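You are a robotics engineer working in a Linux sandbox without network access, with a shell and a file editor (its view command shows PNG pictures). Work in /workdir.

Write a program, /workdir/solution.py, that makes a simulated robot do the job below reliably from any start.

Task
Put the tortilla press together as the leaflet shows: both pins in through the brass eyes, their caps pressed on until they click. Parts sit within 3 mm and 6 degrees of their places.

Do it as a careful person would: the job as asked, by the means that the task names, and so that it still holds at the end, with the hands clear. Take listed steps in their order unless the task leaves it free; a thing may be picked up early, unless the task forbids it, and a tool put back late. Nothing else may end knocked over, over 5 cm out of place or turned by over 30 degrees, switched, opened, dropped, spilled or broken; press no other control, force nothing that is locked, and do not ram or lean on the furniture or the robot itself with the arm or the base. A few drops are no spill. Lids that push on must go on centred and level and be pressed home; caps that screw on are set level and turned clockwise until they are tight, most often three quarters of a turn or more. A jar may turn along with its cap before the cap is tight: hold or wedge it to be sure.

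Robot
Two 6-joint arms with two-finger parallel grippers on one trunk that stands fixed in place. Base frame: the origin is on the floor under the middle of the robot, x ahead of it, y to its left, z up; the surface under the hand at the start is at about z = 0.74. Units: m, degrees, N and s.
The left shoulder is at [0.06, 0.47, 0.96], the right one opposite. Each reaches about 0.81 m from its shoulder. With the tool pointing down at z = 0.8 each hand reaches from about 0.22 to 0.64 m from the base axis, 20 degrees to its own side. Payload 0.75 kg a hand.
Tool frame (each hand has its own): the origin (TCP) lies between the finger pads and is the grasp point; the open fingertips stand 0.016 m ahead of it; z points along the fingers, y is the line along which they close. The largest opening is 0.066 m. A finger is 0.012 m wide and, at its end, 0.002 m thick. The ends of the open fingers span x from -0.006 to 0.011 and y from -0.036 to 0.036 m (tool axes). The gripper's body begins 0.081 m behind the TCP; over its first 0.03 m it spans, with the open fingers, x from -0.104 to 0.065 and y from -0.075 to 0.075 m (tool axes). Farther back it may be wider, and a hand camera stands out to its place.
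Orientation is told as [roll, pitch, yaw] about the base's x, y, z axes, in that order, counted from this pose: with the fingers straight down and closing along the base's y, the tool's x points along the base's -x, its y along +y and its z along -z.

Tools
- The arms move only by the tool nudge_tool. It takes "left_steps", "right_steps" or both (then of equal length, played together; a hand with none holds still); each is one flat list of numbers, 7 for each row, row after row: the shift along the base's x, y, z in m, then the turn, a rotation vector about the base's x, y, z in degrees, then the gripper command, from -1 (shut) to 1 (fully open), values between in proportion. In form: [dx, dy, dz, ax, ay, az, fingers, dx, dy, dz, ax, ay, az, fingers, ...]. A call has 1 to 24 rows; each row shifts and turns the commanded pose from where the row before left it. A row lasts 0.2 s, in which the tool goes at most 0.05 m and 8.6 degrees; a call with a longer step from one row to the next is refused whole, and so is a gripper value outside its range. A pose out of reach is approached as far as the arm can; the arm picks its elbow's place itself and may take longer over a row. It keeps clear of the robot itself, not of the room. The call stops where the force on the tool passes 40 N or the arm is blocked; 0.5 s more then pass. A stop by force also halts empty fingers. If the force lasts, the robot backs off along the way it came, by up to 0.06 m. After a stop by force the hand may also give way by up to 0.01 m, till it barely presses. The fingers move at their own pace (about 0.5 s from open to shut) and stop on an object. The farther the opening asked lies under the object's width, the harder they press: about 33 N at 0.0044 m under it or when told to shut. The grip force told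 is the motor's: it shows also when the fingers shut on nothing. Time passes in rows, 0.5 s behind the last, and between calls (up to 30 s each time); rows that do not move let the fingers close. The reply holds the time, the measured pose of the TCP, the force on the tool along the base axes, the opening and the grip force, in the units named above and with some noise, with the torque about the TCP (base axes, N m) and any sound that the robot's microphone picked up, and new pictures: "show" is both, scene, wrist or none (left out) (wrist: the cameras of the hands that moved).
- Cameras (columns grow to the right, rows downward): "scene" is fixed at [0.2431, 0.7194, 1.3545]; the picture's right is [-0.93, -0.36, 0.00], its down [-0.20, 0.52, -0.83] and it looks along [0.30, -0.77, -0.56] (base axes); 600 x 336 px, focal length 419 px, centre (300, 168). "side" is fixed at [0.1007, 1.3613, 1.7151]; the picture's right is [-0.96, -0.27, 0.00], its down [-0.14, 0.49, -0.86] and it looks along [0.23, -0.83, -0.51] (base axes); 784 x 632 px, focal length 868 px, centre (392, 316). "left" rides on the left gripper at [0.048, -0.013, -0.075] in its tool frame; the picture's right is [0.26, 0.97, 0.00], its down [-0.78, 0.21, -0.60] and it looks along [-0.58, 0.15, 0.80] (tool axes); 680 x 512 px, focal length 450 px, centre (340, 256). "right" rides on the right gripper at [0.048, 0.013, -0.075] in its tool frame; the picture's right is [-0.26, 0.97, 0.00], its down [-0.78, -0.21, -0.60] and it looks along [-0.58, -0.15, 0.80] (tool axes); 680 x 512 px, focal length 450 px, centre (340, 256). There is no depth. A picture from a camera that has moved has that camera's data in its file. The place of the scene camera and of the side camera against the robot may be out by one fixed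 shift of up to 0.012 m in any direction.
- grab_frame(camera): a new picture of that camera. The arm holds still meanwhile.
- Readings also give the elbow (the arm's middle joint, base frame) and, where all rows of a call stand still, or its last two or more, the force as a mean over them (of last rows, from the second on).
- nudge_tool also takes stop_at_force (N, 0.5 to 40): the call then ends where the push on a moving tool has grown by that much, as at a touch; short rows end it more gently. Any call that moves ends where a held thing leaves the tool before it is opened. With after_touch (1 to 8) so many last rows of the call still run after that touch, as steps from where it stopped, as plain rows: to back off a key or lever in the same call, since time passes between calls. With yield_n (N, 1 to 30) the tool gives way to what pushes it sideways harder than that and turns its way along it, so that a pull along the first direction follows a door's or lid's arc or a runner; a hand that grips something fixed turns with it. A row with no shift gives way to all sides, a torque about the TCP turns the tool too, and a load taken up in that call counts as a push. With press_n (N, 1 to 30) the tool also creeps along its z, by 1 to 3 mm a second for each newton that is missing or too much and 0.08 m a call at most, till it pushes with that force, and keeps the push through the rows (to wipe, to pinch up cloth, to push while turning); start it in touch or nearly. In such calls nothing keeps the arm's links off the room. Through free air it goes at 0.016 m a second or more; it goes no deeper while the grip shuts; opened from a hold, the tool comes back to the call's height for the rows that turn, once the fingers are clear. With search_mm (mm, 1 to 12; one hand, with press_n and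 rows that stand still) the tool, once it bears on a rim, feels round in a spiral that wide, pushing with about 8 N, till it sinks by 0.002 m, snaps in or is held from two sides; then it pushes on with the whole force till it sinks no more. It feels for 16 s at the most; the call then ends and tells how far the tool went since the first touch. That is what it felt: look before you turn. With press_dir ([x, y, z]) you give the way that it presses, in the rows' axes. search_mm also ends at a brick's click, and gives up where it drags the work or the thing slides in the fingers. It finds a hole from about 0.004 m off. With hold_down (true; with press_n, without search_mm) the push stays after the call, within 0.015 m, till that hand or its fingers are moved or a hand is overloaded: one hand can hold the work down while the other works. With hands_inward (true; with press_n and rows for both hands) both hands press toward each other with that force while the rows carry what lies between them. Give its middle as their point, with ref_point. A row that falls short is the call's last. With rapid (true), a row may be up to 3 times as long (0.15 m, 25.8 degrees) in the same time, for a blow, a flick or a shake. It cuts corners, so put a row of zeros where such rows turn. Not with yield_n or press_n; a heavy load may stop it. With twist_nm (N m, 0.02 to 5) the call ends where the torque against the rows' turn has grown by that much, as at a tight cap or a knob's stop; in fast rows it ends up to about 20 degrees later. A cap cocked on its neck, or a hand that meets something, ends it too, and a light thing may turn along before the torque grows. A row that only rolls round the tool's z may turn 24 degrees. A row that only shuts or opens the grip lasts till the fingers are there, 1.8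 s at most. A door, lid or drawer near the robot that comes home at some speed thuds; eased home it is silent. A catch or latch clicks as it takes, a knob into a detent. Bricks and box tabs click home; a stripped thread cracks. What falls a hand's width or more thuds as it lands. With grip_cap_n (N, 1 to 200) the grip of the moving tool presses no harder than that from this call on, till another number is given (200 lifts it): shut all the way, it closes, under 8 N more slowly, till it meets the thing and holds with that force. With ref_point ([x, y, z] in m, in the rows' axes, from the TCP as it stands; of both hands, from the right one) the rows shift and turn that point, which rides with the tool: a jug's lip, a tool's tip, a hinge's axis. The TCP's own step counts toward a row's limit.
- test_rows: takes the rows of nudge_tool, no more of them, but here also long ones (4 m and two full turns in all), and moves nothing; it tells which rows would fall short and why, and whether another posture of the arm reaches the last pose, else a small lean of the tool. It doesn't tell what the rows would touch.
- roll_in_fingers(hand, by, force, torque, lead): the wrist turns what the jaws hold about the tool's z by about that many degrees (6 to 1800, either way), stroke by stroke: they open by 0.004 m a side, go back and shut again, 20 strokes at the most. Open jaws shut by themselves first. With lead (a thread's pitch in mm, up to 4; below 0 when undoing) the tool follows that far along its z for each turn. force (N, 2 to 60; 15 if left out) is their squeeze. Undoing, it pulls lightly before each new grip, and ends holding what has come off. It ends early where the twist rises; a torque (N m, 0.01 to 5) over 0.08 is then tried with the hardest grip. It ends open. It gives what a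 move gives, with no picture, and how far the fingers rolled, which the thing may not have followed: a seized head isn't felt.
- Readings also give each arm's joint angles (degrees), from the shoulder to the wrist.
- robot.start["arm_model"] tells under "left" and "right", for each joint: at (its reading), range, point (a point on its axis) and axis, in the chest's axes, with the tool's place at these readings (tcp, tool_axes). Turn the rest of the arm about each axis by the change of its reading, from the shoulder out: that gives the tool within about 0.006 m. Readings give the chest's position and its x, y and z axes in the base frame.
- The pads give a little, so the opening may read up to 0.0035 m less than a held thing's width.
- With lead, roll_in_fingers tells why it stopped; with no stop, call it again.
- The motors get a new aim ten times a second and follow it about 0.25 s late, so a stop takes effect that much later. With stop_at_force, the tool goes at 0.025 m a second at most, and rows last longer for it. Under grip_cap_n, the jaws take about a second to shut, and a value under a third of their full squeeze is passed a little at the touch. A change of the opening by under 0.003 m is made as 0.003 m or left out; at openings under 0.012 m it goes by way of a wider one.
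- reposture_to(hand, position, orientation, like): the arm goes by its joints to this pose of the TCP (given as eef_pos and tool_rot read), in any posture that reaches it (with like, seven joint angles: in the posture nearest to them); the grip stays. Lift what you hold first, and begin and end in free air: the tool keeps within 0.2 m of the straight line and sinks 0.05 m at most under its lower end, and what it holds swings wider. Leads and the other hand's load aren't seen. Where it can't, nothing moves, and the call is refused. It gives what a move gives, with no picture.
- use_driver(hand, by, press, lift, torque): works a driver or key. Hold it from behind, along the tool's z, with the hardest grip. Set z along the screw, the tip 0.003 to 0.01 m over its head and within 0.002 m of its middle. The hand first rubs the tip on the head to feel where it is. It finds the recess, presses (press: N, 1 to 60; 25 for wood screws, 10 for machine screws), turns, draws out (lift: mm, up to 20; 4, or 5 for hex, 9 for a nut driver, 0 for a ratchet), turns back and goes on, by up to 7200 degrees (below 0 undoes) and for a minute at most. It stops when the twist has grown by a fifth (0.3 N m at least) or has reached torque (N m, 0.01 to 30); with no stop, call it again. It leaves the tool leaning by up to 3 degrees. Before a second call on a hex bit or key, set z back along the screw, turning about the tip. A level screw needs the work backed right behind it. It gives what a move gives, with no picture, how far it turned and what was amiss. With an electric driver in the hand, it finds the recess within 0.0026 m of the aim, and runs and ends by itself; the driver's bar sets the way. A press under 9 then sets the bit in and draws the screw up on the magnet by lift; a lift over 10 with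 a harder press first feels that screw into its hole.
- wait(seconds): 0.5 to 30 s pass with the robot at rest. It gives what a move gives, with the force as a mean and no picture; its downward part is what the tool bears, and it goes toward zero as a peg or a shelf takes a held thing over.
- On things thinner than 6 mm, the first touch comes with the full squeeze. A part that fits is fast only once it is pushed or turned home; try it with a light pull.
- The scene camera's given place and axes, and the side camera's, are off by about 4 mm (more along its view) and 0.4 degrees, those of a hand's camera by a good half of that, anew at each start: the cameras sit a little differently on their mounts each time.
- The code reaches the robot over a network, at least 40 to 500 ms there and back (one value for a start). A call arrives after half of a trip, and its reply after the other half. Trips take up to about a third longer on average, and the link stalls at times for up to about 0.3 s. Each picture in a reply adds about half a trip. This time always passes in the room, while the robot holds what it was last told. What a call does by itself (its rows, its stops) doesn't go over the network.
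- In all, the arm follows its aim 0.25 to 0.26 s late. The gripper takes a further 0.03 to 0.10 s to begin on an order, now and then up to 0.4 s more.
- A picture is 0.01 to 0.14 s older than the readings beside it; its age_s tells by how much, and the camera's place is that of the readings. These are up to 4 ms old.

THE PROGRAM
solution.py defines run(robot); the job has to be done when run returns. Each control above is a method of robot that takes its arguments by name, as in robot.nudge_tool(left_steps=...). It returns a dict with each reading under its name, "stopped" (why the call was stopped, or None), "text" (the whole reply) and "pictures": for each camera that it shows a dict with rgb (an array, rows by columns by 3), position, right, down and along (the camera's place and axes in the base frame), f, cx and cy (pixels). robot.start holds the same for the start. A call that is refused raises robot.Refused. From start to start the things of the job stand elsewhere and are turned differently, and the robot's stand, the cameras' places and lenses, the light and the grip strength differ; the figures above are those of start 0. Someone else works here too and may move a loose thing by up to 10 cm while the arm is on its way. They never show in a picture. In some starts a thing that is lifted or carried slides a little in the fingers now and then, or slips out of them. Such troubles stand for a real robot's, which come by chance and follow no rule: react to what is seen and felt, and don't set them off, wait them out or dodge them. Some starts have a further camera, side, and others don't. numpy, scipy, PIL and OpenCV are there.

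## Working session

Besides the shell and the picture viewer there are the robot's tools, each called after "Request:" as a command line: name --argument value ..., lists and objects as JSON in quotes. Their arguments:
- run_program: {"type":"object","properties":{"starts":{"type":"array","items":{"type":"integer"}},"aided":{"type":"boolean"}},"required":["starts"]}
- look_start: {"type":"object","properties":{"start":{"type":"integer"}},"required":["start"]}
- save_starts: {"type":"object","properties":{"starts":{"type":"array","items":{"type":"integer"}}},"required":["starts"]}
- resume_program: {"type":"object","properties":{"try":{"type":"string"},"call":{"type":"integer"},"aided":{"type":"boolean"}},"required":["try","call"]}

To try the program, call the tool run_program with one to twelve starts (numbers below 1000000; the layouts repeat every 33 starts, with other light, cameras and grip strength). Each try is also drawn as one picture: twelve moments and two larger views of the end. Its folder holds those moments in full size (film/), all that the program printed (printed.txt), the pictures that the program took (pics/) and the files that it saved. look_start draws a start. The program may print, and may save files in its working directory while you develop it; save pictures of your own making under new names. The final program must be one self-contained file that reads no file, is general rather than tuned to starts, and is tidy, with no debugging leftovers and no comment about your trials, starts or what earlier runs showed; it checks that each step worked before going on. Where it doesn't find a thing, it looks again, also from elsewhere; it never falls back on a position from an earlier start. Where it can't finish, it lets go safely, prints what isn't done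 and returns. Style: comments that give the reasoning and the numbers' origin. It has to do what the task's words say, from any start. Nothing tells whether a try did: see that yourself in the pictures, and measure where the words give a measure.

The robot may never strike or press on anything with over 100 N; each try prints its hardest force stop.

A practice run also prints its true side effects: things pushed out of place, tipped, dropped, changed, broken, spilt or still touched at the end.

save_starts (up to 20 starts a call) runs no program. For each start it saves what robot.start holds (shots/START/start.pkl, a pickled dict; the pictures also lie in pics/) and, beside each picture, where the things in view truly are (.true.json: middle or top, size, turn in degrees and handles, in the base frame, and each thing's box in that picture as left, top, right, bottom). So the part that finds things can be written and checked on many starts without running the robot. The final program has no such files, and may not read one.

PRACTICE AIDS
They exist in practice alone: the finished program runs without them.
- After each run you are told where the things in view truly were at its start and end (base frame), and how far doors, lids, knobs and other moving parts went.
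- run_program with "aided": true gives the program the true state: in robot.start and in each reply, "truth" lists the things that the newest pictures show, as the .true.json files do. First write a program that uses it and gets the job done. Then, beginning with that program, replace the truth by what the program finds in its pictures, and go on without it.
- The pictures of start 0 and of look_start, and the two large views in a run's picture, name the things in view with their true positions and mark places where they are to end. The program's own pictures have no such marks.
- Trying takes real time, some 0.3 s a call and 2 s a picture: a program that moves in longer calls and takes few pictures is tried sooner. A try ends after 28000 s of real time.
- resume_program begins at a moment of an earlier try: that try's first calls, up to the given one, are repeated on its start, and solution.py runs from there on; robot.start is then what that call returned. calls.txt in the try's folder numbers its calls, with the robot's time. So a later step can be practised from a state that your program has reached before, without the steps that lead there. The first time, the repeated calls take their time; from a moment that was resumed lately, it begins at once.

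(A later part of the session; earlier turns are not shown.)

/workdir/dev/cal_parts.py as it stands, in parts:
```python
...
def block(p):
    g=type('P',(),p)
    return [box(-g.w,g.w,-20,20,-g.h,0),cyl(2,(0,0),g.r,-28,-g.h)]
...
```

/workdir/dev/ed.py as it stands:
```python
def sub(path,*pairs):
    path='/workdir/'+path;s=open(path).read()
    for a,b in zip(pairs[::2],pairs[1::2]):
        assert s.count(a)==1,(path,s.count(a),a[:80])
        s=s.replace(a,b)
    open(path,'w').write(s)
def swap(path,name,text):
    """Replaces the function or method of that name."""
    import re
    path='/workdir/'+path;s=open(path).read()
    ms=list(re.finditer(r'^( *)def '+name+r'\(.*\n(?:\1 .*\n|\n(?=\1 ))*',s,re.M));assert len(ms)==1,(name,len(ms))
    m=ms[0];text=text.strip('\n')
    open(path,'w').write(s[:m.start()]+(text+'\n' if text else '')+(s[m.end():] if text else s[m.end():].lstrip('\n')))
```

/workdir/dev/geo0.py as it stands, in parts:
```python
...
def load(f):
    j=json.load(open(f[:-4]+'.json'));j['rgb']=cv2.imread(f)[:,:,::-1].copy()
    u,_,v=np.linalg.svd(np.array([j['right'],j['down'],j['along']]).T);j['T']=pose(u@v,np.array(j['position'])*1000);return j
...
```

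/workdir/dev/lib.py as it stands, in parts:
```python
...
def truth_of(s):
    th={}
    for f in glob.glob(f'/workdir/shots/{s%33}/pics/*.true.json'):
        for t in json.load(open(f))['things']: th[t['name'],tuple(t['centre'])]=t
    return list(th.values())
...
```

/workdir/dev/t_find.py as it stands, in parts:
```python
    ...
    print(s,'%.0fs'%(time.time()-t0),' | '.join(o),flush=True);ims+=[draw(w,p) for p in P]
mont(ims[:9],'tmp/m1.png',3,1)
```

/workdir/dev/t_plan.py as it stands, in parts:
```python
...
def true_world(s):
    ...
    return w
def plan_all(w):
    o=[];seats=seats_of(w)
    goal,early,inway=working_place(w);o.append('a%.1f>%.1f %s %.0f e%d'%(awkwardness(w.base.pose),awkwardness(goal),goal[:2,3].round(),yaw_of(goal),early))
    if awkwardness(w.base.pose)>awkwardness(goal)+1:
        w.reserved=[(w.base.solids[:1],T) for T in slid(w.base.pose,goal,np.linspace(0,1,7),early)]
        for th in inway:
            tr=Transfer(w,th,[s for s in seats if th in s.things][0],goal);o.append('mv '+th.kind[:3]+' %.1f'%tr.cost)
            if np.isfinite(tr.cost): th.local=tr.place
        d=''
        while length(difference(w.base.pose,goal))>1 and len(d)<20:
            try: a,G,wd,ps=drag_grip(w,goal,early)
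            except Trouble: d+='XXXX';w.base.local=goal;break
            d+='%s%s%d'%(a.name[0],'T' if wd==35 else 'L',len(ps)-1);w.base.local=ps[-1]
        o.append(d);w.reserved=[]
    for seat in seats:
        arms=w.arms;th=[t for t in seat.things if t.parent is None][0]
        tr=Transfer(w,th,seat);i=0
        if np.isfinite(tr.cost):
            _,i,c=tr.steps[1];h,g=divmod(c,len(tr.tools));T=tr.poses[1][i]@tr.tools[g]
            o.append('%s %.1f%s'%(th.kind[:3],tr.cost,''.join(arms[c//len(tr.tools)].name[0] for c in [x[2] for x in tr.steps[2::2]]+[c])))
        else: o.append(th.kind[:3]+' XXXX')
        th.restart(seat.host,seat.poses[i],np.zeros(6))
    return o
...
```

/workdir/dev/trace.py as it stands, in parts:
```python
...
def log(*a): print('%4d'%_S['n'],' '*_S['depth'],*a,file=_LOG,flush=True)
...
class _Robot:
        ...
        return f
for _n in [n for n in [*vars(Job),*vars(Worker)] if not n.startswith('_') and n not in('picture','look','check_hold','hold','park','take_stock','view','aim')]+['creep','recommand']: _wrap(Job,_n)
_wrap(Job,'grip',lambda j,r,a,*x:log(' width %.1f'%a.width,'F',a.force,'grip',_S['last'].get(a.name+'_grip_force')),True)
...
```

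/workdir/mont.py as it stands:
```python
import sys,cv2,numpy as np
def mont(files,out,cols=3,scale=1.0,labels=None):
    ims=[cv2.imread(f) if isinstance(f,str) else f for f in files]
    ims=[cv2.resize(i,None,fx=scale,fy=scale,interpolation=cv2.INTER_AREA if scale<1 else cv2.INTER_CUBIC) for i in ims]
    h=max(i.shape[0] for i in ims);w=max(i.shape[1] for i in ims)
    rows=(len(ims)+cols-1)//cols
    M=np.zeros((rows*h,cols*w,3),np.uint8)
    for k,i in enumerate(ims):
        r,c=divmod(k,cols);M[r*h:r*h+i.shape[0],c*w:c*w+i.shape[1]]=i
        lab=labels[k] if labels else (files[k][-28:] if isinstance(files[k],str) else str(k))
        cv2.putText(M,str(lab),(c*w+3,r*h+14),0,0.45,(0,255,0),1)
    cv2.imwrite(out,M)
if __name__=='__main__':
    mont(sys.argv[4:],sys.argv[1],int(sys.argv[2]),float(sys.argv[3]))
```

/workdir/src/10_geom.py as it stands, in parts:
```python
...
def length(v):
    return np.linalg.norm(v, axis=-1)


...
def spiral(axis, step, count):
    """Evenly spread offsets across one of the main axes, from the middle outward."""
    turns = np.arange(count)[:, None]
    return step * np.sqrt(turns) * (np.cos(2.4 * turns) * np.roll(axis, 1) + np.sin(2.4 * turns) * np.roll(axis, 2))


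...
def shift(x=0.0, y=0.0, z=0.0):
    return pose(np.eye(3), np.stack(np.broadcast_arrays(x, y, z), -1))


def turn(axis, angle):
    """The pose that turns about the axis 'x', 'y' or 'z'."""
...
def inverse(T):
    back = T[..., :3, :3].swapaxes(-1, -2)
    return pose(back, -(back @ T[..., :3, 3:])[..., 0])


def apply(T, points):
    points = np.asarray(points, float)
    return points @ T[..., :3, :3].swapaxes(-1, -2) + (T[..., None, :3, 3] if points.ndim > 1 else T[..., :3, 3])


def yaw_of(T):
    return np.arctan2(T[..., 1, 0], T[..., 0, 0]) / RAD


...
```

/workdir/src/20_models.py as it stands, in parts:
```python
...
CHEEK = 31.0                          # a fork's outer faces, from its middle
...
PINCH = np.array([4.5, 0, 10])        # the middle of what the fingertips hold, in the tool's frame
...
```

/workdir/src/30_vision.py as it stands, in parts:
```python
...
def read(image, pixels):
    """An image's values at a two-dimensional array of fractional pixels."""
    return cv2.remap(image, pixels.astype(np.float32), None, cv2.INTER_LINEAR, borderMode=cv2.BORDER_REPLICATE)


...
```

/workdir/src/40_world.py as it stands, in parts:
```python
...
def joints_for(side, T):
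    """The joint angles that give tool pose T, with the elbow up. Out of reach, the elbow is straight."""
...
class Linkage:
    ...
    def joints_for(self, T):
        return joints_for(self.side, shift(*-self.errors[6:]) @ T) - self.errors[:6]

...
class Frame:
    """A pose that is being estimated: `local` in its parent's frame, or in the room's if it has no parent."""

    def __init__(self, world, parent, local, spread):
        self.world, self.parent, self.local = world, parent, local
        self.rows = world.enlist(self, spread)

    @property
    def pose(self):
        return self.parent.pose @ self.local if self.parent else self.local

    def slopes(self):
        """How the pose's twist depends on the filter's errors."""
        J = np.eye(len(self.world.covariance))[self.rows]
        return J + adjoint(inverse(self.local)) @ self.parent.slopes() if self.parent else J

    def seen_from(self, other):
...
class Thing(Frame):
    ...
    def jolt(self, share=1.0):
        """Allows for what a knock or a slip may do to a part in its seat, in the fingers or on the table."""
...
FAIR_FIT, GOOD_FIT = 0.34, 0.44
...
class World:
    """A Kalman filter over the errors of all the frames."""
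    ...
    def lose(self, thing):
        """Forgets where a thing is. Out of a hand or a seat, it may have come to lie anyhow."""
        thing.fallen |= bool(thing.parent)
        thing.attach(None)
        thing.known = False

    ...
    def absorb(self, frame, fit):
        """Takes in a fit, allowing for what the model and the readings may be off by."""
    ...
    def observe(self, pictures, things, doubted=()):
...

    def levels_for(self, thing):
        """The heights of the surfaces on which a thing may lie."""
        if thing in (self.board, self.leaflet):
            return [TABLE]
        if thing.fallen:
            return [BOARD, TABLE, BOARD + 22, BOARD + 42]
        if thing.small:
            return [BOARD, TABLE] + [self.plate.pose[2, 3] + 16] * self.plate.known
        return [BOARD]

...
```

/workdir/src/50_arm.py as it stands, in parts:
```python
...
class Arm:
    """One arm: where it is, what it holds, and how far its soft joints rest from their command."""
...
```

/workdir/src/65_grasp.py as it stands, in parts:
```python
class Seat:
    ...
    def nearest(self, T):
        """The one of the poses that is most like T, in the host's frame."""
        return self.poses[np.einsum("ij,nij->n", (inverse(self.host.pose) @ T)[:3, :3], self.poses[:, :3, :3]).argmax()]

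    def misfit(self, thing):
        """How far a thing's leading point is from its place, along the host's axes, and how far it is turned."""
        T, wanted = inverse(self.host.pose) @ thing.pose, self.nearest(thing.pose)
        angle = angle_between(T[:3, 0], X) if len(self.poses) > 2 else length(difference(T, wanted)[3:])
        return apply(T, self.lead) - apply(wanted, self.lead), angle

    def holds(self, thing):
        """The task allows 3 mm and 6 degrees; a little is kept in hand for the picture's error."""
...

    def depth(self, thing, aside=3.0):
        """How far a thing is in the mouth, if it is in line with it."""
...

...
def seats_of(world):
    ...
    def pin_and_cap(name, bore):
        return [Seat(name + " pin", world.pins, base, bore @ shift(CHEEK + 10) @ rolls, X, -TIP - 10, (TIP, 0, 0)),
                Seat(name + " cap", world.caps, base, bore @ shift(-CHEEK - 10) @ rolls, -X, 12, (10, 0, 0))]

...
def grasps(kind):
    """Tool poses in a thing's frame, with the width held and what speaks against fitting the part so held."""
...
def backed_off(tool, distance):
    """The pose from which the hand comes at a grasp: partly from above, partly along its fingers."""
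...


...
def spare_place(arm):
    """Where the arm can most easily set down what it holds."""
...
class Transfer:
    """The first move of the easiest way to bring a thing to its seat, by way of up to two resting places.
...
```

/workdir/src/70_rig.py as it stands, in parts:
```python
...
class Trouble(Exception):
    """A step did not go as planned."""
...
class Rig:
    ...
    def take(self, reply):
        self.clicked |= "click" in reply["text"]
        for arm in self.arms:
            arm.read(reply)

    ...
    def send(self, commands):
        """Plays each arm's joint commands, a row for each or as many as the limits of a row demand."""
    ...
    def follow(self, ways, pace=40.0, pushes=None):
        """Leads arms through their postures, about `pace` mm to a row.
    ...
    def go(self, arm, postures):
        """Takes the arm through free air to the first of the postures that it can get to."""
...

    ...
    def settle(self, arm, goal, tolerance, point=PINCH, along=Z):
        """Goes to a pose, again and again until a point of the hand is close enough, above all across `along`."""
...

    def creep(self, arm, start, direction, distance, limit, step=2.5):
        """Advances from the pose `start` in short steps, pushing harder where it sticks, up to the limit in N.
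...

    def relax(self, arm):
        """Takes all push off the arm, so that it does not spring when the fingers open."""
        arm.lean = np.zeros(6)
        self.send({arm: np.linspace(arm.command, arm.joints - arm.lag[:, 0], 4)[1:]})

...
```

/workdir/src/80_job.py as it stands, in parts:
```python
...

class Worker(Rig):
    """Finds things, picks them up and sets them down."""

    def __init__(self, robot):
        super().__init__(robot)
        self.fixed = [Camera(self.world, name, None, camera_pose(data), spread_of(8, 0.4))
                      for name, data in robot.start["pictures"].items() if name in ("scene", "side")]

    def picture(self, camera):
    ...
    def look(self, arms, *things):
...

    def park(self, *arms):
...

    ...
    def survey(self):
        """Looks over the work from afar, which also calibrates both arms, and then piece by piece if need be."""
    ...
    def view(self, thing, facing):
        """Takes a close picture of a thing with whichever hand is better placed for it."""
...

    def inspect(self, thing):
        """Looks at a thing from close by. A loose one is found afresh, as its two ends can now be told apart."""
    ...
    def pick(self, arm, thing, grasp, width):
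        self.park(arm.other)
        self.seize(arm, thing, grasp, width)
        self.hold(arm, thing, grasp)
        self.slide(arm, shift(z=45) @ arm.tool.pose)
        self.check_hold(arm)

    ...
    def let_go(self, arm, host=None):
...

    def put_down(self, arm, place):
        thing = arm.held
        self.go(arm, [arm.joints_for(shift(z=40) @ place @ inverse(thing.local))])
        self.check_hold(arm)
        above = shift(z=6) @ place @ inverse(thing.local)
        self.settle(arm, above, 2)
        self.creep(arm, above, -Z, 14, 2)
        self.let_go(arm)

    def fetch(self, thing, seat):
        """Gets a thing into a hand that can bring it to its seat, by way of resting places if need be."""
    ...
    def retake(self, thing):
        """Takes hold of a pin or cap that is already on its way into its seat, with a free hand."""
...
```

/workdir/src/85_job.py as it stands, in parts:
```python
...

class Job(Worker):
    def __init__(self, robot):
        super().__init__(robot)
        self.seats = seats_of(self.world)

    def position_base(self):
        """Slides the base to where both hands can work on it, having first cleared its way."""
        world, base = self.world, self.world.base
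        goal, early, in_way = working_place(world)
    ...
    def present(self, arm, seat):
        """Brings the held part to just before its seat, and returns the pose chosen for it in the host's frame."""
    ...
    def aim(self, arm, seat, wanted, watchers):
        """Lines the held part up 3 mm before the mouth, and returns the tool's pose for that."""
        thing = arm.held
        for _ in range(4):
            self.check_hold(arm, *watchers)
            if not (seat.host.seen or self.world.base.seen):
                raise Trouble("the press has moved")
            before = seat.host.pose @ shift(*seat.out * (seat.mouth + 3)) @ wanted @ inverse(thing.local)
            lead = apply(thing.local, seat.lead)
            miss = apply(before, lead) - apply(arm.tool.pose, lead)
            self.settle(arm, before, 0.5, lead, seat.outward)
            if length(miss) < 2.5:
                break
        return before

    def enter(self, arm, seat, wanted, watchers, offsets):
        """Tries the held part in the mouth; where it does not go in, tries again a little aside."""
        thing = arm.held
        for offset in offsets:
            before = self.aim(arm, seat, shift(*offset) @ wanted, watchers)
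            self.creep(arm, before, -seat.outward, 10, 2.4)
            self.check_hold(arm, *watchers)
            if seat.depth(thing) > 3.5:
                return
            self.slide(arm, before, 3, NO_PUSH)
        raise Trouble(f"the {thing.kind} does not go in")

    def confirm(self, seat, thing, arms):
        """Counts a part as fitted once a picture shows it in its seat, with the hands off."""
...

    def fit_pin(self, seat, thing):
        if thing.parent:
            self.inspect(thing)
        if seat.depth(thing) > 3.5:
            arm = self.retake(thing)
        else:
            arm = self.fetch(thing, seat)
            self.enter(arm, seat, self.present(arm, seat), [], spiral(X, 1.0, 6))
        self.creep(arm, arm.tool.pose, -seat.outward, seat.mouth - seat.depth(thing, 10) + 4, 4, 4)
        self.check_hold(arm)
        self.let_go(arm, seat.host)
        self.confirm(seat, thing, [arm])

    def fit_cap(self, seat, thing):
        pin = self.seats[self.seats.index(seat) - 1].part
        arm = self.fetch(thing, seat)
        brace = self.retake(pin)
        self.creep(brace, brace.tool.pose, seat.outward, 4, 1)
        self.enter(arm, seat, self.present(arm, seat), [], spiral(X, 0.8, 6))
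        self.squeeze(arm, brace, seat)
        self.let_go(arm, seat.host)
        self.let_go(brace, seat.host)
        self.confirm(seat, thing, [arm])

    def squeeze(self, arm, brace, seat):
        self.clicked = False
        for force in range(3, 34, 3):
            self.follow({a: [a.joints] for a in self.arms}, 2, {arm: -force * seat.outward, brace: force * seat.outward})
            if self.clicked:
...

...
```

```bash
cd /workdir; n=$(grep fit_cap runs/013_start28/trace.txt | head -1 | awk '{print $1}'); W=230 dev/tr 013_start28 $((n+14)) 999 all | sed 's/err //; s/| top plate [^|]*//'; for r in 19 32; do W=260 dev/tr 013_start$r 0 999 all | sed 's/err //' | grep -A30 squeeze | tail -14; done
```

```text
 140 seen [140] bas:r46/142 pla:r76/72 pin:r44/119 | hinge pin [1.1 -0.4 0.3] 0.4 slip [1.1 -0.1 -0.4 0.3 0 -0.2]
 141 r [525.2 -46.3 837.7] [1 0.1 0.6 -0.1 0.1 -0.] F [-2.1 -1.9 0.6] w34.2 
 142 seen [142] bas:r48/156 pla:r75/63 pin:r44/151 | hinge pin [1.1 -0.2 0.4] 0.6 slip [1.1 -0.1 -0.4 0.3 0 -0.2]
 143 r [528.4 -38.9 815.] [0.7 -0.5 0.5 -0 -0.2 -0.3] F [-2.3 -1.5 0.9] w34.2 
 144 width 19.4 F [-2.3 -2.9 0.9] grip 30.4
 144 creep right [528 -39 815.] 4.0 1.0
 145 r [528.7 -38.6 814.9] [0.4 -2.4 0 -0.4 -0.2 -0.] F [-5.3 -6.1 2.8] w19.4 push 0.0
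 146 r [529.1 -38.3 814.9] [0.8 -2.1 0.1 -0.2 0 0.1] F [-6.1 -8.5 3.6] w19.4 push 1.0
 146 present left hinge cap
 147 enter left hinge cap [-41 104 52.]
 148 seen [148] bas:l64/103 pla:l28/30 cap:l44/131 | hinge cap [-29.3 -3.8 -7.4] 0.8 slip [1.2 -0.1 -0.7 0.3 -0.1 -0.3] slip [-0.3 0 0.3 0 -0.1 0.]
 149 l [528.2 64.5 815.] [-0.8 -0.5 -0.1 0.1 -0 -0.2] F [-2.6 1.8 0.9] w19.7 
 150 l [529.5 64.8 814.1] [0.5 -0.1 -1.1 0.3 -0.2 -0.2] F [-2.9 1.8 0.6] w19.7 
 151 l [527.1 65.4 811.7] [-1.9 0.5 -3.4 0.2 0.6 0.1] F [2.6 -1.6 -1.] w19.7 
 152 l [528.6 65.8 812.2] [-0.4 0.9 -2.9 0.2 0.1 0.3] F [0.1 -0.2 -1.4] w19.7 
 153 l [528.5 64.8 814.4] [-0.5 -0.1 -0.7 0.1 0.2 -0.1] F [-0.5 0.4 -1.4] w19.7 
 154 l [528.8 64.8 814.4] [-0.2 -0.1 -0.7 -0.1 0 0.1] F [3.2 -2.3 -1.2] w19.7 
 155 l [529.1 64.9 815.] [0.1 0 -0.1 -0.1 0 0.1] F [0.7 -0.7 -1.6] w19.7 
 156 seen [156] bas:l61/87 pla:l75/37 cap:l51/129 | hinge cap [-15 -0.6 0.] 0.4 slip [1.2 -0.2 -0.8 0.3 -0.4 -0.3] slip [-0.3 0 0.3 0 -0.1 0.]
 157 l [527.8 64.4 815.1] [-1.4 -0.3 0.1 -0.1 -0.1 -0.3] F [-2.5 1.9 0.3] w19.7 
 158 l [529.3 64.9 815.6] [0.1 0.1 0.6 0.1 -0.2 -0.3] F [-3.2 1.6 0.9] w19.7 
 159 l [529.7 65.3 814.3] [0.5 0.5 -0.7 -0.1 0.1 0.3] F [0.3 -0.4 0.3] w19.7 
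 160 l [528.4 65.2 814.1] [-0.8 0.5 -0.9 0.3 0 -0.1] F [-0.4 0.5 -1.3] w19.7 
 161 l [529.3 64.5 815.5] [0.1 -0.2 0.5 0.1 -0.3 -0.1] F [0.7 -0.4 -1.4] w19.7 
 161 creep left [529 65 815.] 10.0 2.4
 162 l [529 61.2 815.8] [-0.2 -0.8 0.7 -0.1 -0.2 0.] F [-2.5 1.9 0.3] w19.7 push 0.0
 163 l [528.9 58.8 815.6] [-0.4 0.1 0.6 -0.2 -0.1 0.1] F [-3 2.3 0.9] w19.7 push 0.0
 164 l [529.6 56.2 815.2] [0.2 -0.2 0.2 -0.2 -0.2 0.2] F [-3.7 2.4 1.] w19.7 push 0.0
 165 l [529.3 54.2 815.3] [-0.1 0.5 0.3 -0.1 -0.1 0.1] F [-2.8 2.2 0.6] w19.7 push 0.0
 166 seen [166] bas:l53/107 pla:l86/34 cap:l48/133 | hinge cap [-4.4 -0.5 0.7] 0.0 slip [1.5 -0.2 -1.2 0.3 -0.3 -0.3] slip [-0.3 0 0.3 0 -0.1 0.]
 166 squeeze left right hinge cap
 167 l [529.3 53.9 815.6] [0.1 -0.3 -0 0 0.2 0.1] F [-1.9 5.6 0.4] w19.7 push 3.0
 167 r [529.7 -36.9 814.8] [0.1 0.1 -0 -0.1 -0.1 0.1] F [-6 -10.4 5.1] w19.2 push 3.0
 168 l [529.8 54 815.8] [0.5 0.2 0.2 0.1 -0.3 -0.1] F [-3.3 8.9 1.] w19.7 push 6.0
 168 r [529.8 -36.8 814.7] [0 0.1 -0.1 0.1 0 0.1] F [-6 -12.3 6.1] w19.2 push 6.0
 169 l [529.7 54 816.] [-0.1 -0.1 0.2 0 0.1 -0.2] F [-2.2 11.2 1.] w19.7 push 9.0
 169 r [529.8 -36.7 814.7] [0.1 0.1 -0 -0 0.1 -0.1] F [-5.1 -16 3.4] w19.2 push 9.0
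 170 l [529.9 53.8 816.1] [0.2 -0.2 0.1 -0 -0.1 -0.] F [-2.9 14.2 0.5] w19.7 push 12.0
 170 r [529.8 -36.8 814.6] [-0 -0.1 -0 -0 0.1 -0.2] F [-4.6 -15.3 4.5] w19.2 push 12.0
 171 TEXT nudge_tool ['heard: snap']
 171 l [529.5 52.6 816.1] [-0.4 -1.2 -0 -0.1 -0.1 -0.1] F [-1.7 15.4 0.2] w19.7 push 15.0
 171 r [529.9 -36.7 814.6] [0.1 0.1 -0 -0.1 -0 0.1] F [-3.6 -19 2.6] w19.2 push 15.0
 172 l [529.6 52.7 816.] [0 0.1 -0.1 0.1 0.2 0.2] F [-3.5 19 1.1] w19.7 push 18.0
 172 r [529.9 -36.5 814.8] [0 0.2 0.2 -0 -0.2 0.3] F [-3.7 -22.4 2.6] w19.2 push 18.0
 173 TEXT nudge_tool ['stops so far: 1', 'stopped in row 4 (right hand): the arm was blocked; the commanded pose is now the measured one']
 173 recommand left
 174 TEXT reposture_to ['stops so far: 1']
 174 recommand right
 175 TEXT reposture_to ['stops so far: 1']
 175 TROUBLE stopped in row 4 (right hand): the arm was blocked; the commanded pose is now the measured one
 175 Traceback (most recent call last):
 183 TEXT nudge_tool ['heard: snap']
 183 l [528.6 62.9 813.2] [-0.2 -0.8 0.2 -0.2 -0.1 -0.2] F [-7.6 19.1 4.3] w19.8 push 12.0
 183 r [528.7 -27.2 813.8] [-0 -0 -0 0.1 0.2 -0.1] F [-4.5 -19.1 2.9] w19.1 push 12.0
 184 l [528.7 62.9 813.] [0.1 0 -0.2 -0 -0 0.] F [-8.8 23.3 5.2] w19.8 push 15.0
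 184 r [528.8 -27.1 813.8] [0.1 0 0 -0 -0.2 -0.] F [-4.6 -20.9 4.1] w19.1 push 15.0
 185 l [528.8 62.9 813.] [0.1 0 -0 0.1 0.1 0.2] F [-10.4 25.8 7.2] w19.8 push 18.0
 185 r [528.6 -26.8 813.9] [-0.2 0.3 0.1 -0 -0.2 0.1] F [-5.5 -25.5 3.3] w19.1 push 18.0
 186 TEXT nudge_tool ['stops so far: 1', 'stopped in row 4 (right hand): the arm was blocked; the commanded pose is now the measured one']
 186 recommand left
 187 TEXT reposture_to ['stops so far: 1']
 187 recommand right
 188 TEXT reposture_to ['stops so far: 1']
 188 TROUBLE stopped in row 4 (right hand): the arm was blocked; the commanded pose is now the measured one
 188 Traceback (most recent call last):
 207 TEXT nudge_tool ['heard: snap']
 207 l [515.7 45.9 814.9] [-0.7 -1 0.2 -0 -0 0.1] F [-2.5 17.6 2.] w19.6 push 15.0
 207 r [517.8 -42.1 816.6] [0.2 0.3 -0 0 -0.2 0.1] F [-2.7 -18.2 2.3] w19.2 push 15.0
 208 l [515.6 45.8 814.9] [-0.1 -0.1 0 -0 -0 -0.] F [-3.8 21.6 1.3] w19.6 push 18.0
 208 r [517.8 -42.2 816.9] [-0 -0.1 0.2 -0.1 0.1 0.2] F [-2.8 -21.4 2.2] w19.2 push 18.0
 209 l [515.6 45.7 814.9] [-0 -0.2 -0 -0 -0.1 -0.3] F [-3 22.9 1.5] w19.6 push 21.0
 209 r [517.9 -42.2 817.2] [0.1 0 0.3 -0.1 -0 0.1] F [-3.8 -24.5 1.3] w19.2 push 21.0
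 210 TEXT nudge_tool ['stops so far: 1', 'stopped in row 3 (right hand): the arm was blocked; the commanded pose is now the measured one']
 210 recommand left
 211 TEXT reposture_to ['stops so far: 1']
 211 recommand right
 212 TEXT reposture_to ['stops so far: 1']
 212 TROUBLE stopped in row 3 (right hand): the arm was blocked; the commanded pose is now the measured one
 212 Traceback (most recent call last):
```

```bash
cd /workdir && for r in 28 19 32; do ls -l --time-style=+%T runs/013_start$r/w*.pkl runs/013_start$r/trace.txt runs/013_start$r/film.png | awk '{print $6}' | sort | sed -n '1p;2p;10p;20p;$p' | tr '\n' ' '; ls runs/013_start$r/w*.pkl | wc -l; done; W=200 dev/tr 013_start32 0 135 | grep -v -E 'creep|enter|present' | sed 's/| top plate/|TP/; s/slip.*//' | head -70; df -h /workdir | tail -1; du -sh runs
```

```text
00:00:00 01:51:03 01:52:10 01:54:30 02:01:34 37
00:00:00 01:51:03 01:52:31 01:55:27 02:03:12 38
00:00:00 01:51:04 01:54:00 01:56:01 02:04:43 40
 0 recommand left
 1 recommand right
 3 survey
 5 seen [4, 5] 
 5 find base True [536.4 -18 806.1] -94 [0 0 1.] [(87, 152), (83, 141)]
 5 find plate True [591 194 771.9] -98 [-0 0 1.] [(88, 110), (83, 36)]
 5 find board True [508.8 -34.6 752.2] -90 [0 0 1.] [(70, 152), (72, 150)]
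 5 find lever True [357.9 -246.4 764.9] 9 [-0 0 1.] [(82, 46), (92, 37)]
 5 find leaflet True [830.4 -75.5 874.1] -88 [0 -0 1.] [(73, 277), (66, 142)]
 5 watch
 7 seen [7] bas:r79/355 boa:r75/140 lea:r78/28 
 7 find block True [676.5 -327.3 754.] 55 [0 0 1.] [(77, 28)]
 7 find pin False [-37 -0 0.] 0 [0 0 1.] []
 7 find pin False [-37 -0 0.] 0 [0 0 1.] []
 7 watch
 9 seen [9] bas:r92/81 boa:r70/108 lev:r85/101 lea:r67/24 blo:r62/28 
 9 find pin True [456 -297.2 762.] -89 [-0 0 1.] [(77, 75)]
 9 find pin True [530.9 -298 762.] -88 [-0 -0 1.] [(69, 69)]
 9 find cap False [0 -0 0.] 0 [0 0 1.] []
 9 find cap False [0 -0 0.] 0 [0 0 1.] []
 10 watch
 13 seen [13] bas:l81/327 pla:l76/149 boa:l75/192 lea:l84/88 pin:l66/12 
 13 find cap True [388.4 147.6 762.] 89 [0 0 1.] [(74, 39)]
 13 find cap False [0 -0 0.] 0 [0 0 1.] []
 13 watch
 15 seen [15] bas:l82/130 pla:l85/234 boa:l79/153 lea:l59/47 cap:l80/29 
 15 find cap True [388.1 239.5 762.] -90 [0 -0 1.] [(76, 35)]
 15 position_base
 18 seen [18] bas:l82/188 pla:l53/45 
 20 seen [20] bas:l85/225 pla:l41/17 
 23 drag left
 37 let_go left
 40 inspect base
 42 seen [42] bas:l87/358 pla:l82/48 boa:l77/62 
 42 fill top plate
 42 fit_bar top plate plate
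 42 inspect plate
 44 seen [44] bas:l81/51 pla:l84/351 boa:l75/110 
 44 plan 0.2 left z [0.4 -0.1 -0.9] x [-0.9 0.1 -0.4] place None
 44 pick left plate [0 -98 37.]
 46 seen [46] pla:l84/272 
 48 seen [48] pla:l84/294 
 52 seen [52] pla:l78/263 
 57 seen [56, 57] bas:r54/174 pla:l68/262,r66/176 |TP [2 0.2 39.4] 0.9 
 65 seen [64, 65] bas:l87/10,r56/186 pla:l69/253,r69/160 |TP [-0.7 -1.1 26.2] 0.5 
 77 seen [76, 77] bas:l62/20,r57/186 pla:l71/243,r67/150 |TP [-0.7 -2.2 19.4] 1.9 
 89 seen [88, 89] bas:l74/30,r60/187 pla:l74/204,r61/128 |TP [-0.8 -1.9 0.6] 0.3 
 92 let_go left base
 95 confirm top plate plate
 96 seen [96] bas:r62/180 pla:r70/152 |TP [0.5 0.1 -0.4] 1.8
 96 fill hinge pin
 96 fit_pin hinge pin pin
 96 inspect pin
 98 seen [98] boa:r81/90 
 98 find pin True [528.6 -296 762.] -89 [0 -0 1.] [(62, 142)]
 98 plan 0.1 right z [-0 0.6 -0.8] x [0 -0.8 -0.6] place None
 98 pick right pin [3 -0 11.]
 102 seen [102] bas:r68/83 pla:r77/33 pin:r83/112 |TP [0.4 0.2 -0.4] 1.7
 104 seen [104] bas:r63/89 pla:r77/37 pin:r83/184 |TP [0.3 0.3 -0.6] 1.5
 108 seen [108] bas:r50/59 pin:r79/146 
 110 seen [110] bas:r53/159 pla:r57/21 pin:r64/146 |TP [0.3 0.3 -0.4] 1.3 | hinge pin [94.9 -0.4 -0.5] 0.1 
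 118 seen [118] bas:r52/180 pla:r50/27 pin:r60/146 |TP [0.2 0.3 -0.2] 1.2 | hinge pin [77.6 -0.9 -2.2] 0.3 
 130 seen [130] bas:r51/177 pla:r56/17 pin:r66/133 |TP [0.4 0.3 -0.3] 1.1 | hinge pin [66 -0.7 1.3] 0.3 
/dev/vda        252G  2.7G   79G   4% /
769M	runs
```

```bash
cd /workdir && python3 - <<'E'
import sys;sys.path.insert(0,'dev')
from ed import *
sub('src/70_rig.py','''"click" in reply["text"]''','''any(sound in reply["text"].partition("heard:")[2] for sound in ("snap", "click"))''')
sub('src/65_grasp.py','bore @ shift(-CHEEK - 10) @ rolls, -X, 12,','bore @ shift(-CHEEK - 10.7) @ rolls, -X, 11.3,')
sub('src/40_world.py','''    def levels_for(self''','''    def find_in_hand(self, thing, picture):
        """A thing that has swung far round in the fingers is looked for at a fan of angles."""
        thing.jolt()
        best = thing.local
        for thing.local in shift(*PINCH) @ turn("y", np.arange(-80, 81, 16)) @ shift(*-PINCH) @ best:
            fit = self.fit(picture, thing)
            if fit.size > 25 and fit.quality > max([GOOD_FIT] + [old.quality for old in thing.fits]):
                best, thing.fits = thing.local, [fit]
        thing.local = best
        if thing.seen:
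            self.absorb(thing, thing.fits[0])

    def levels_for(self''')
swap('src/80_job.py','check_hold','''
    def sees_load(self, arm, *watchers):
        """Looks how the held thing lies in the fingers now."""
        thing = arm.held
        if arm.width < EMPTY:
            raise Trouble(f"the {thing.kind} has slipped out of the fingers")
        thing.jolt(0.12)
        pictures = self.look([arm, *watchers], thing)
        if not thing.seen:
            self.world.find_in_hand(thing, pictures[0])
        return thing.seen

    def check_hold(self, arm, *watchers):
        if not self.sees_load(arm, *watchers):
            raise Trouble(f"the {arm.held.kind} has slipped in the fingers")
''')
swap('src/80_job.py','put_down','''
    def put_down(self, arm, place):
        thing = arm.held
        self.go(arm, [arm.joints_for(shift(z=40) @ place @ inverse(thing.local))])
        height = 6 if self.sees_load(arm) else 40
        above = shift(z=height) @ place @ inverse(thing.local)
        self.settle(arm, above, 2)
        self.creep(arm, above, -Z, height + 8, 1)
        self.let_go(arm)
''')
sub('src/80_job.py','class Worker(Rig):','''EMPTY = 5.0                             # fingers closer than this hold nothing


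class Worker(Rig):''')
swap('src/85_job.py','fit_pin','''
    def fit_pin(self, seat, thing):
        if seat.depth(thing) > ENTERED:
            arm = self.retake(thing)
        else:
            arm = self.fetch(thing, seat)
            self.enter(arm, seat, self.present(arm, seat), [], spiral(X, 1.0, 6))
        # The press slides away under about 4 N, so only pictures tell whether the pin really goes in.
        before, left = np.inf, seat.mouth - seat.depth(thing, 10)
        while 1.5 < left < before - 1:
            self.creep(arm, seat.tool_pose(thing, seat.nearest(thing.pose), left), -seat.outward, min(left + 1, 24), 2.4, 4)
            self.check_hold(arm)
            before, left = left, seat.mouth - seat.depth(thing, 10)
        if left > 12:
            self.previous(seat).part = None
            raise Trouble("the pin sticks, so the part that it is to hold has to be set again")
        self.let_go(arm, seat.host)
        self.confirm(seat, thing, [arm])
''')
swap('src/85_job.py','fit_cap','''
    def fit_cap(self, seat, thing):
        entered = seat.depth(thing) > ENTERED
        arm = self.retake(thing) if entered else self.fetch(thing, seat)
        # The pin slides freely and the press is light, so the other hand holds the pin's head against the push.
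        brace = self.retake(self.previous(seat).part)
        self.creep(brace, brace.tool.pose, seat.outward, 3, 0)
        if not entered:
            self.enter(arm, seat, self.present(arm, seat), [], spiral(X, 0.8, 6))
        if not self.squeeze(arm, brace, -seat.outward):
            raise Trouble("the cap has not clicked")
        seat.part = thing
        self.let_go(arm, seat.host)
        self.let_go(brace, seat.host)
''')
swap('src/85_job.py','squeeze','')
sub('src/70_rig.py','''    def relax(self''','''    def squeeze(self, arm, brace, direction):
        """Presses two hands toward each other, harder and harder, and tells whether something clicked."""
        self.clicked = False
        for force in range(3, 31, 3):
            try:
                self.follow({arm: [arm.joints], brace: [brace.joints]}, 2, {arm: force * direction, brace: -force * direction})
            except Trouble:
                break
            if self.clicked:
                break
        self.relax(arm, brace)
        return self.clicked

    def relax(self''')
swap('src/70_rig.py','relax','''
    def relax(self, *arms):
        """Takes all push off the arms, so that they do not spring when the fingers open."""
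        for arm in arms:
            arm.lean = np.zeros(6)
        self.send({arm: np.linspace(arm.command, arm.joints - arm.lag[:, 0], 5)[1:] for arm in arms})
''')
sub('src/65_grasp.py','''    @property
    def outward''','''    def tool_pose(self, thing, wanted, left):
        """Where the hand is when the part that it holds has `left` mm to go to the pose `wanted`."""
        return self.host.pose @ shift(*self.out * left) @ wanted @ inverse(thing.local)

    @property
    def outward''')
sub('src/85_job.py',"before = seat.host.pose @ shift(*seat.out * (seat.mouth + 3)) @ wanted @ inverse(thing.local)","before = seat.tool_pose(thing, wanted, seat.mouth + 3)",
"seat.depth(thing) > 3.5","seat.depth(thing) > ENTERED",
"class Job(Worker):","""ENTERED = 3.5                           # a part this far in its seat is past the chamfers


class Job(Worker):""")
swap('src/85_job.py','fill','''
    def previous(self, seat):
        return self.seats[self.seats.index(seat) - 1]

    def fill(self, seat):
        free = [thing for thing in seat.things if thing.placed and all(thing is not s.part for s in self.seats)]
        if not free:
            raise Trouble(f"the {seat.name} is not to be seen")
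        thing = min(free, key=lambda thing: length(seat.misfit(thing)[0]))
        if thing.parent:
            self.inspect(thing)
        {"pin": self.fit_pin, "cap": self.fit_cap, "block": self.fit_block}.get(thing.kind, self.fit_bar)(seat, thing)

    def review(self):
        """Looks at the finished press from both sides, and closely at any part that neither view bears out."""
        base, doubtful = self.world.base, self.seats
        parts = [seat.part for seat in self.seats if seat.part]
        for side in (1, -1):
            self.park(*self.arms)
            self.world.observe([self.view(base, Z + side * base.pose[:3, 0])], [base, *parts], parts)
            doubtful = [seat for seat in doubtful if seat.part and not (seat.part.seen and seat.holds(seat.part))]
        for seat in doubtful:
            thing, seat.part = seat.part, None
            self.confirm(seat, thing, [])

    def free_hand(self, arm):
        """After trouble: leaves a part in its seat if it is home, and otherwise sets it down."""
        thing = arm.held
        seat = next((seat for seat in self.seats if thing in seat.things and seat.depth(thing, 12) > -10), None)
        if seat and (thing is seat.part or arm.width < EMPTY and seat.depth(thing) > ENTERED):
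            self.let_go(arm, seat.host)
        elif thing and arm.width >= EMPTY:
            if seat:
                self.creep(arm, arm.tool.pose, seat.outward, seat.depth(thing, 12) + 15, 4, 5)
            self.put_down(arm, spare_place(arm))
        elif arm.opening == 0:
            if thing:
                self.world.lose(thing)
            arm.held = None
            self.let_go(arm)

    def free_hands(self):
        # A hand that steadies a fitted pin lets go last.
        for arm in sorted(self.arms, key=lambda arm: any(arm.held is seat.part for seat in self.seats)):
            self.free_hand(arm)

    def assemble(self):
        """Carries on from the last part that is fitted."""
        self.free_hands()
        self.survey()
        if not (self.world.base.known and self.world.board.known):
            raise Trouble("the base and its board are not to be seen")
        for seat in reversed(list(itertools.takewhile(lambda seat: not seat.part, reversed(self.seats)))):
            self.position_base()
            self.fill(seat)
        self.review()

    def finish(self):
        """Ends with both hands open and clear, whatever has happened."""
        for step in (self.free_hands, *(functools.partial(self.park, arm) for arm in self.arms)):
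            try:
                step()
            except (Trouble, self.robot.Refused) as trouble:
                print(f"Could not clear the hands: {trouble}.")
        missing = [seat.name for seat in self.seats if not seat.part]
        print("Not done: " + ", ".join(missing) + "." if missing else "The press is assembled.")


def run(robot):
    job = Job(robot)
    for _ in range(ATTEMPTS):
        try:
            job.assemble()
            break
        except (Trouble, robot.Refused) as trouble:
            print(f"Trouble: {trouble}.")
    job.finish()
''')
sub('src/85_job.py',"ENTERED = 3.5 ","ATTEMPTS = 14\nENTERED = 3.5 ")
sub('dev/trace.py',"['creep','recommand']","['creep','recommand','squeeze']","'view','aim'","'view','aim','sees_load','previous','free_hands','position_base'")
sub('dev/t_plan.py',"def plan_all(w):","""class NoT: cost=np.inf
def Tr(*a):
    try: return Transfer(*a)
    except Trouble: return NoT
def plan_all(w):""","tr=Transfer(w,th,[","tr=Tr(w,th,[","tr=Transfer(w,th,seat)","tr=Tr(w,th,seat)","for th in inway:","for th in inway[::-1]:")
E
cat > dev/x_1.py <<'E'
_run=run
ATTEMPTS=5
def run(robot):
    try: _run(_Robot(robot))
    except Exception: log('CRASH',traceback.format_exc().replace('\n',' / ')[-900:]);print('CRASH')
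    log('cpu',time.process_time())
E
export OMP_NUM_THREADS=1; python3 dev/t_plan.py 6 13 23 | cut -c1-250 & python3 dev/t_plan.py 21 11 20 14| cut -c1-250; wait
```

```text
6 [420.  20.] 90 5s a2.3>0.3 [420.  20.] 90 e0|mv lev 2.2|lL12|pla 0.1l|pin 2.1rl|cap 2.0lr|blo XXXX|lev 0.2r|pin 2.1rl|cap 2.1lr
13 [420. -20.] -90 3s a9.0>0.3 [420. -20.] -90 e0|mv pla 2.4|rT12|pla 0.6l|pin 0.1r|cap 0.2l|blo XXXX|lev 0.1r|pin 0.0r|cap 0.0l
23 [420.   0.] 90 7s a6.7>0.0 [420.   0.] 90 e0|mv lev 2.1|lL12|pla 0.7l|pin 2.2rl|cap 2.0lr|blo XXXX|lev 0.1r|pin 2.4rl|cap 2.1lr
21 [420. -20.] -90 4s a12.2>0.3 [420. -20.] -90 e0|mv pla 2.5|rT12|pla 0.6l|pin 0.1r|cap 0.2l|blo 2.2rr|lev 0.1r|pin 0.0r|cap 0.0l
11 [457.   0.] 90 4s a30.0>1.1 [457.   0.] 90 e0|mv cap 2.4|mv pla inf|rL12|pla XXXX|pin 2.4rl|cap 2.1lr|blo 0.1r|lev 2.2rr|pin 2.9rl|cap 0.1r
20 [420.   0.] -90 5s a11.7>0.0 [420.   0.] -90 e0|mv lev 2.2|lT12|pla 0.4l|pin 0.1r|cap 0.2l|blo 0.3r|lev XXXX|pin 0.0r|cap 0.0l
14 [420.   0.] 90 5s a6.0>0.0 [420.   0.] 90 e0|mv lev 2.1|lL12|pla 0.2l|pin 2.2rl|cap 2.0lr|blo 0.1r|lev 0.1r|pin 2.4rl|cap 2.1lr
```

```bash
cd /workdir && cat > tmp/p1.py <<'E'
__name__='x';exec(open('/workdir/dev/t_plan.py').read())
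import collections
oi=Transfer.__init__;oh=Transfer.has_room
def hr(self,*a):
    r=oh(self,*a);C[a[0],bool(r)]+=1;return r
def init(self,w,th,*a):
    global C;C=collections.Counter()
    try: oi(self,w,th,*a)
    except Trouble:
        print(' ',th.kind,apply(th.pose,th.middle),'yaw %.0f'%yaw_of(th.pose),th.pose[2,:3],[ (t.shape[0],int(np.isfinite(t).sum())) for t in self.tables],dict(C),'board',w.board.pose[:3,3]);raise
Transfer.__init__=init;Transfer.has_room=hr
for s in map(int,sys.argv[1:]):
    print(s);plan_all(true_world(s))
E
export OMP_NUM_THREADS=1; python3 tmp/p1.py 6 13 23 11 20; python3 - <<'E'
exec(open('/workdir/dev/lib.py').read())
for s in (6,13,21,23): print([ {k:t[k] for k in ('centre','yaw','tilt','foot_top_z')} for t in truth_of(s) if 'block' in t['name']])
E
```

```text
6
  block [ 536. -124.  764.] yaw 122 [-1.  0.  0.] [(1, 0), (2, 156), (5447, 122012)] {} board [450.  64. 740.]
13
  block [ 697.63 -177.46  760.  ] yaw -78 [0. 1. 0.] [(1, 0), (2, 104), (5436, 94508)] {(0, False): 3} board [505. -85. 740.]
23
  block [ 699. -141.  752.] yaw -174 [-1.  0.  0.] [(1, 0), (2, 156), (6399, 106941)] {} board [516.  51. 740.]
11
  plate [593.96 131.89 772.  ] yaw -17 [0. 0. 1.] [(1, 0), (1, 28), (54, 62)] {} board [ 557. -121.  740.]
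  plate [593.96 131.89 772.  ] yaw -17 [0. 0. 1.] [(1, 0), (1, 28), (91, 69)] {} board [ 557. -121.  740.]
20
  lever [ 451. -117.  765.] yaw -90 [0. 0. 1.] [(1, 0), (2, 168), (1251, 70470)] {(0, False): 66} board [495.  59. 740.]
[{'centre': [0.536, -0.124, 0.764], 'yaw': 122.0, 'tilt': 90, 'foot_top_z': [0.752, 0.776]}]
[{'centre': [0.7, -0.179, 0.76], 'yaw': -78.0, 'tilt': 90, 'foot_top_z': [0.74, 0.78]}]
[{'centre': [0.638, -0.385, 0.752], 'yaw': 30.0, 'tilt': 90, 'foot_top_z': [0.74, 0.764]}]
[{'centre': [0.699, -0.141, 0.752], 'yaw': -174.0, 'tilt': 90, 'foot_top_z': [0.74, 0.764]}]
```

```bash
cd /workdir && cat > tmp/p2.py <<'E'
__name__='x';exec(open('/workdir/dev/t_plan.py').read())
for s in (6,23):
    w=true_world(s);G,W,c=grasps('block');T=w.block.pose@G;a=w.arms[1]
    for i in np.nonzero((T[:,2,2]<-.45)&(abs(T[:,2,1])<.25))[0][::4]:
        print(s,T[i,:3,2],a.joints_for(T[i]).round(),a.joints_for(backed_off(T[i],60)).round())
ims=[]
for s in (6,13,21,23):
    f=glob.glob(f'shots/{s}/pics/*side.true.json')+glob.glob(f'shots/{s}/pics/*scene.true.json')
    for g in f:
        t=[t for t in json.load(open(g))['things'] if 'block' in t['name']]
        if t:
            b=np.array(t[0]['box']);c=((b[:2]+b[2:])/2).astype(int);im=cv2.imread(g.replace('.true.json','.png'))
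            ims.append(cv2.resize(cv2.getRectSubPix(im,(100,100),tuple(map(float,c))),(300,300),interpolation=cv2.INTER_CUBIC));break
mont(ims,'tmp/m1.png',4,1)
st=pickle.load(open('shots/0/start.pkl','rb'));print([j['range'] for j in st['arm_model']['right']['joints']])
E
export OMP_NUM_THREADS=1; python3 tmp/p2.py
```

```text
6 [-0.46  0.73 -0.5 ] [  19.   87.   11.   58.   97. -104.] [  16.   82.   11.   58.  102. -101.]
6 [-0.37  0.6  -0.71] [  22.   73.   31.   44.   87. -107.] [  20.   70.   27.   44.   93. -103.]
6 [-0.26  0.42 -0.87] [  27.   67.   38.   30.   80. -102.] [ 25.  62.  35.  30.  87. -99.]
6 [-0.14  0.22 -0.97] [ 32.  64.  40.  15.  77. -94.] [ 31.  59.  36.  15.  85. -93.]
6 [-0.  0. -1.] [ 37.  64.  38.   0.  78. -85.] [ 37.  60.  34.   0.  86. -85.]
6 [ 0.14 -0.22 -0.97] [ 42.  68.  31. -15.  84. -78.] [ 43.  66.  24. -15.  93. -79.]
6 [ 0.26 -0.42 -0.87] [ 47.  80.  11. -29.  96. -76.] [ 48.  75.  11. -29. 102. -78.]
6 [ 0.37 -0.6  -0.71] [ 51.  83.  11. -43. 100. -73.] [ 53.  78.  11. -43. 105. -75.]
6 [ 0.46 -0.73 -0.5 ] [ 54.  87.  11. -56. 104. -71.] [ 56.  83.  11. -57. 109. -74.]
23 [-0.86 -0.09 -0.5 ] [  23.   85.   11.   23.  140. -153.] [  23.   82.   11.   25.  143. -151.]
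23 [-0.7  -0.07 -0.71] [  24.   82.   11.   16.  129. -157.] [  23.   79.   11.   17.  133. -156.]
23 [-0.5  -0.05 -0.87] [  25.   80.   11.   10.  117. -159.] [  24.   76.   11.   11.  121. -158.]
23 [-0.26 -0.03 -0.97] [  26.   79.   11.    5.  104. -159.] [  26.   74.   11.    5.  108. -159.]
23 [-0. -0. -1.] [  28.   78.   11.    0.   90. -158.] [  28.   73.   11.    0.   95. -158.]
23 [ 0.26  0.03 -0.97] [  29.   79.   11.   -6.   76. -156.] [  30.   74.   11.   -6.   81. -156.]
23 [ 0.5   0.05 -0.87] [  31.   81.   11.  -14.   61. -151.] [  32.   67.   29.  -15.   57. -149.]
23 [ 0.7   0.07 -0.71] [  33.   67.   47.  -40.   30. -124.] [  34.   55.   60.  -41.   30. -122.]
23 [ 0.86  0.09 -0.5 ] [ 35.  66.  59. -94.  25. -71.] [ 36.  54.  73. -97.  26. -66.]Traceback (most recent call last):
  File "/workdir/tmp/p2.py", line 15, in <module>
    st=pickle.load(open('shots/0/start.pkl','rb'));print([j['range'] for j in st['arm_model']['right']['joints']])
                                                                              ~~~~~~~~~~~~~~~~~~~~~~~~^^^^^^^^^^
KeyError: 'joints'
```

```bash
cd /workdir && python3 -c "
import pickle
st=pickle.load(open('shots/0/start.pkl','rb'));print(st['arm_model']['right']['range'],st['arm_model']['right']['at'])
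exec(open('/workdir/dev/lib.py').read());w=World();print(Arm(w,'right',st).joints)"
```

```text
[[-175.0, 175.0], [-104.0, 70.0], [0.0, 0.0], [2.0, 178.0], [-175.0, 175.0], [-105.0, 126.0], [-175.0, 175.0]] [39.9, 4.49, 0.0, 85.55, 0.03, 91.24, 39.62]
[39.92  4.5  85.55  0.02 91.23 39.71]
```

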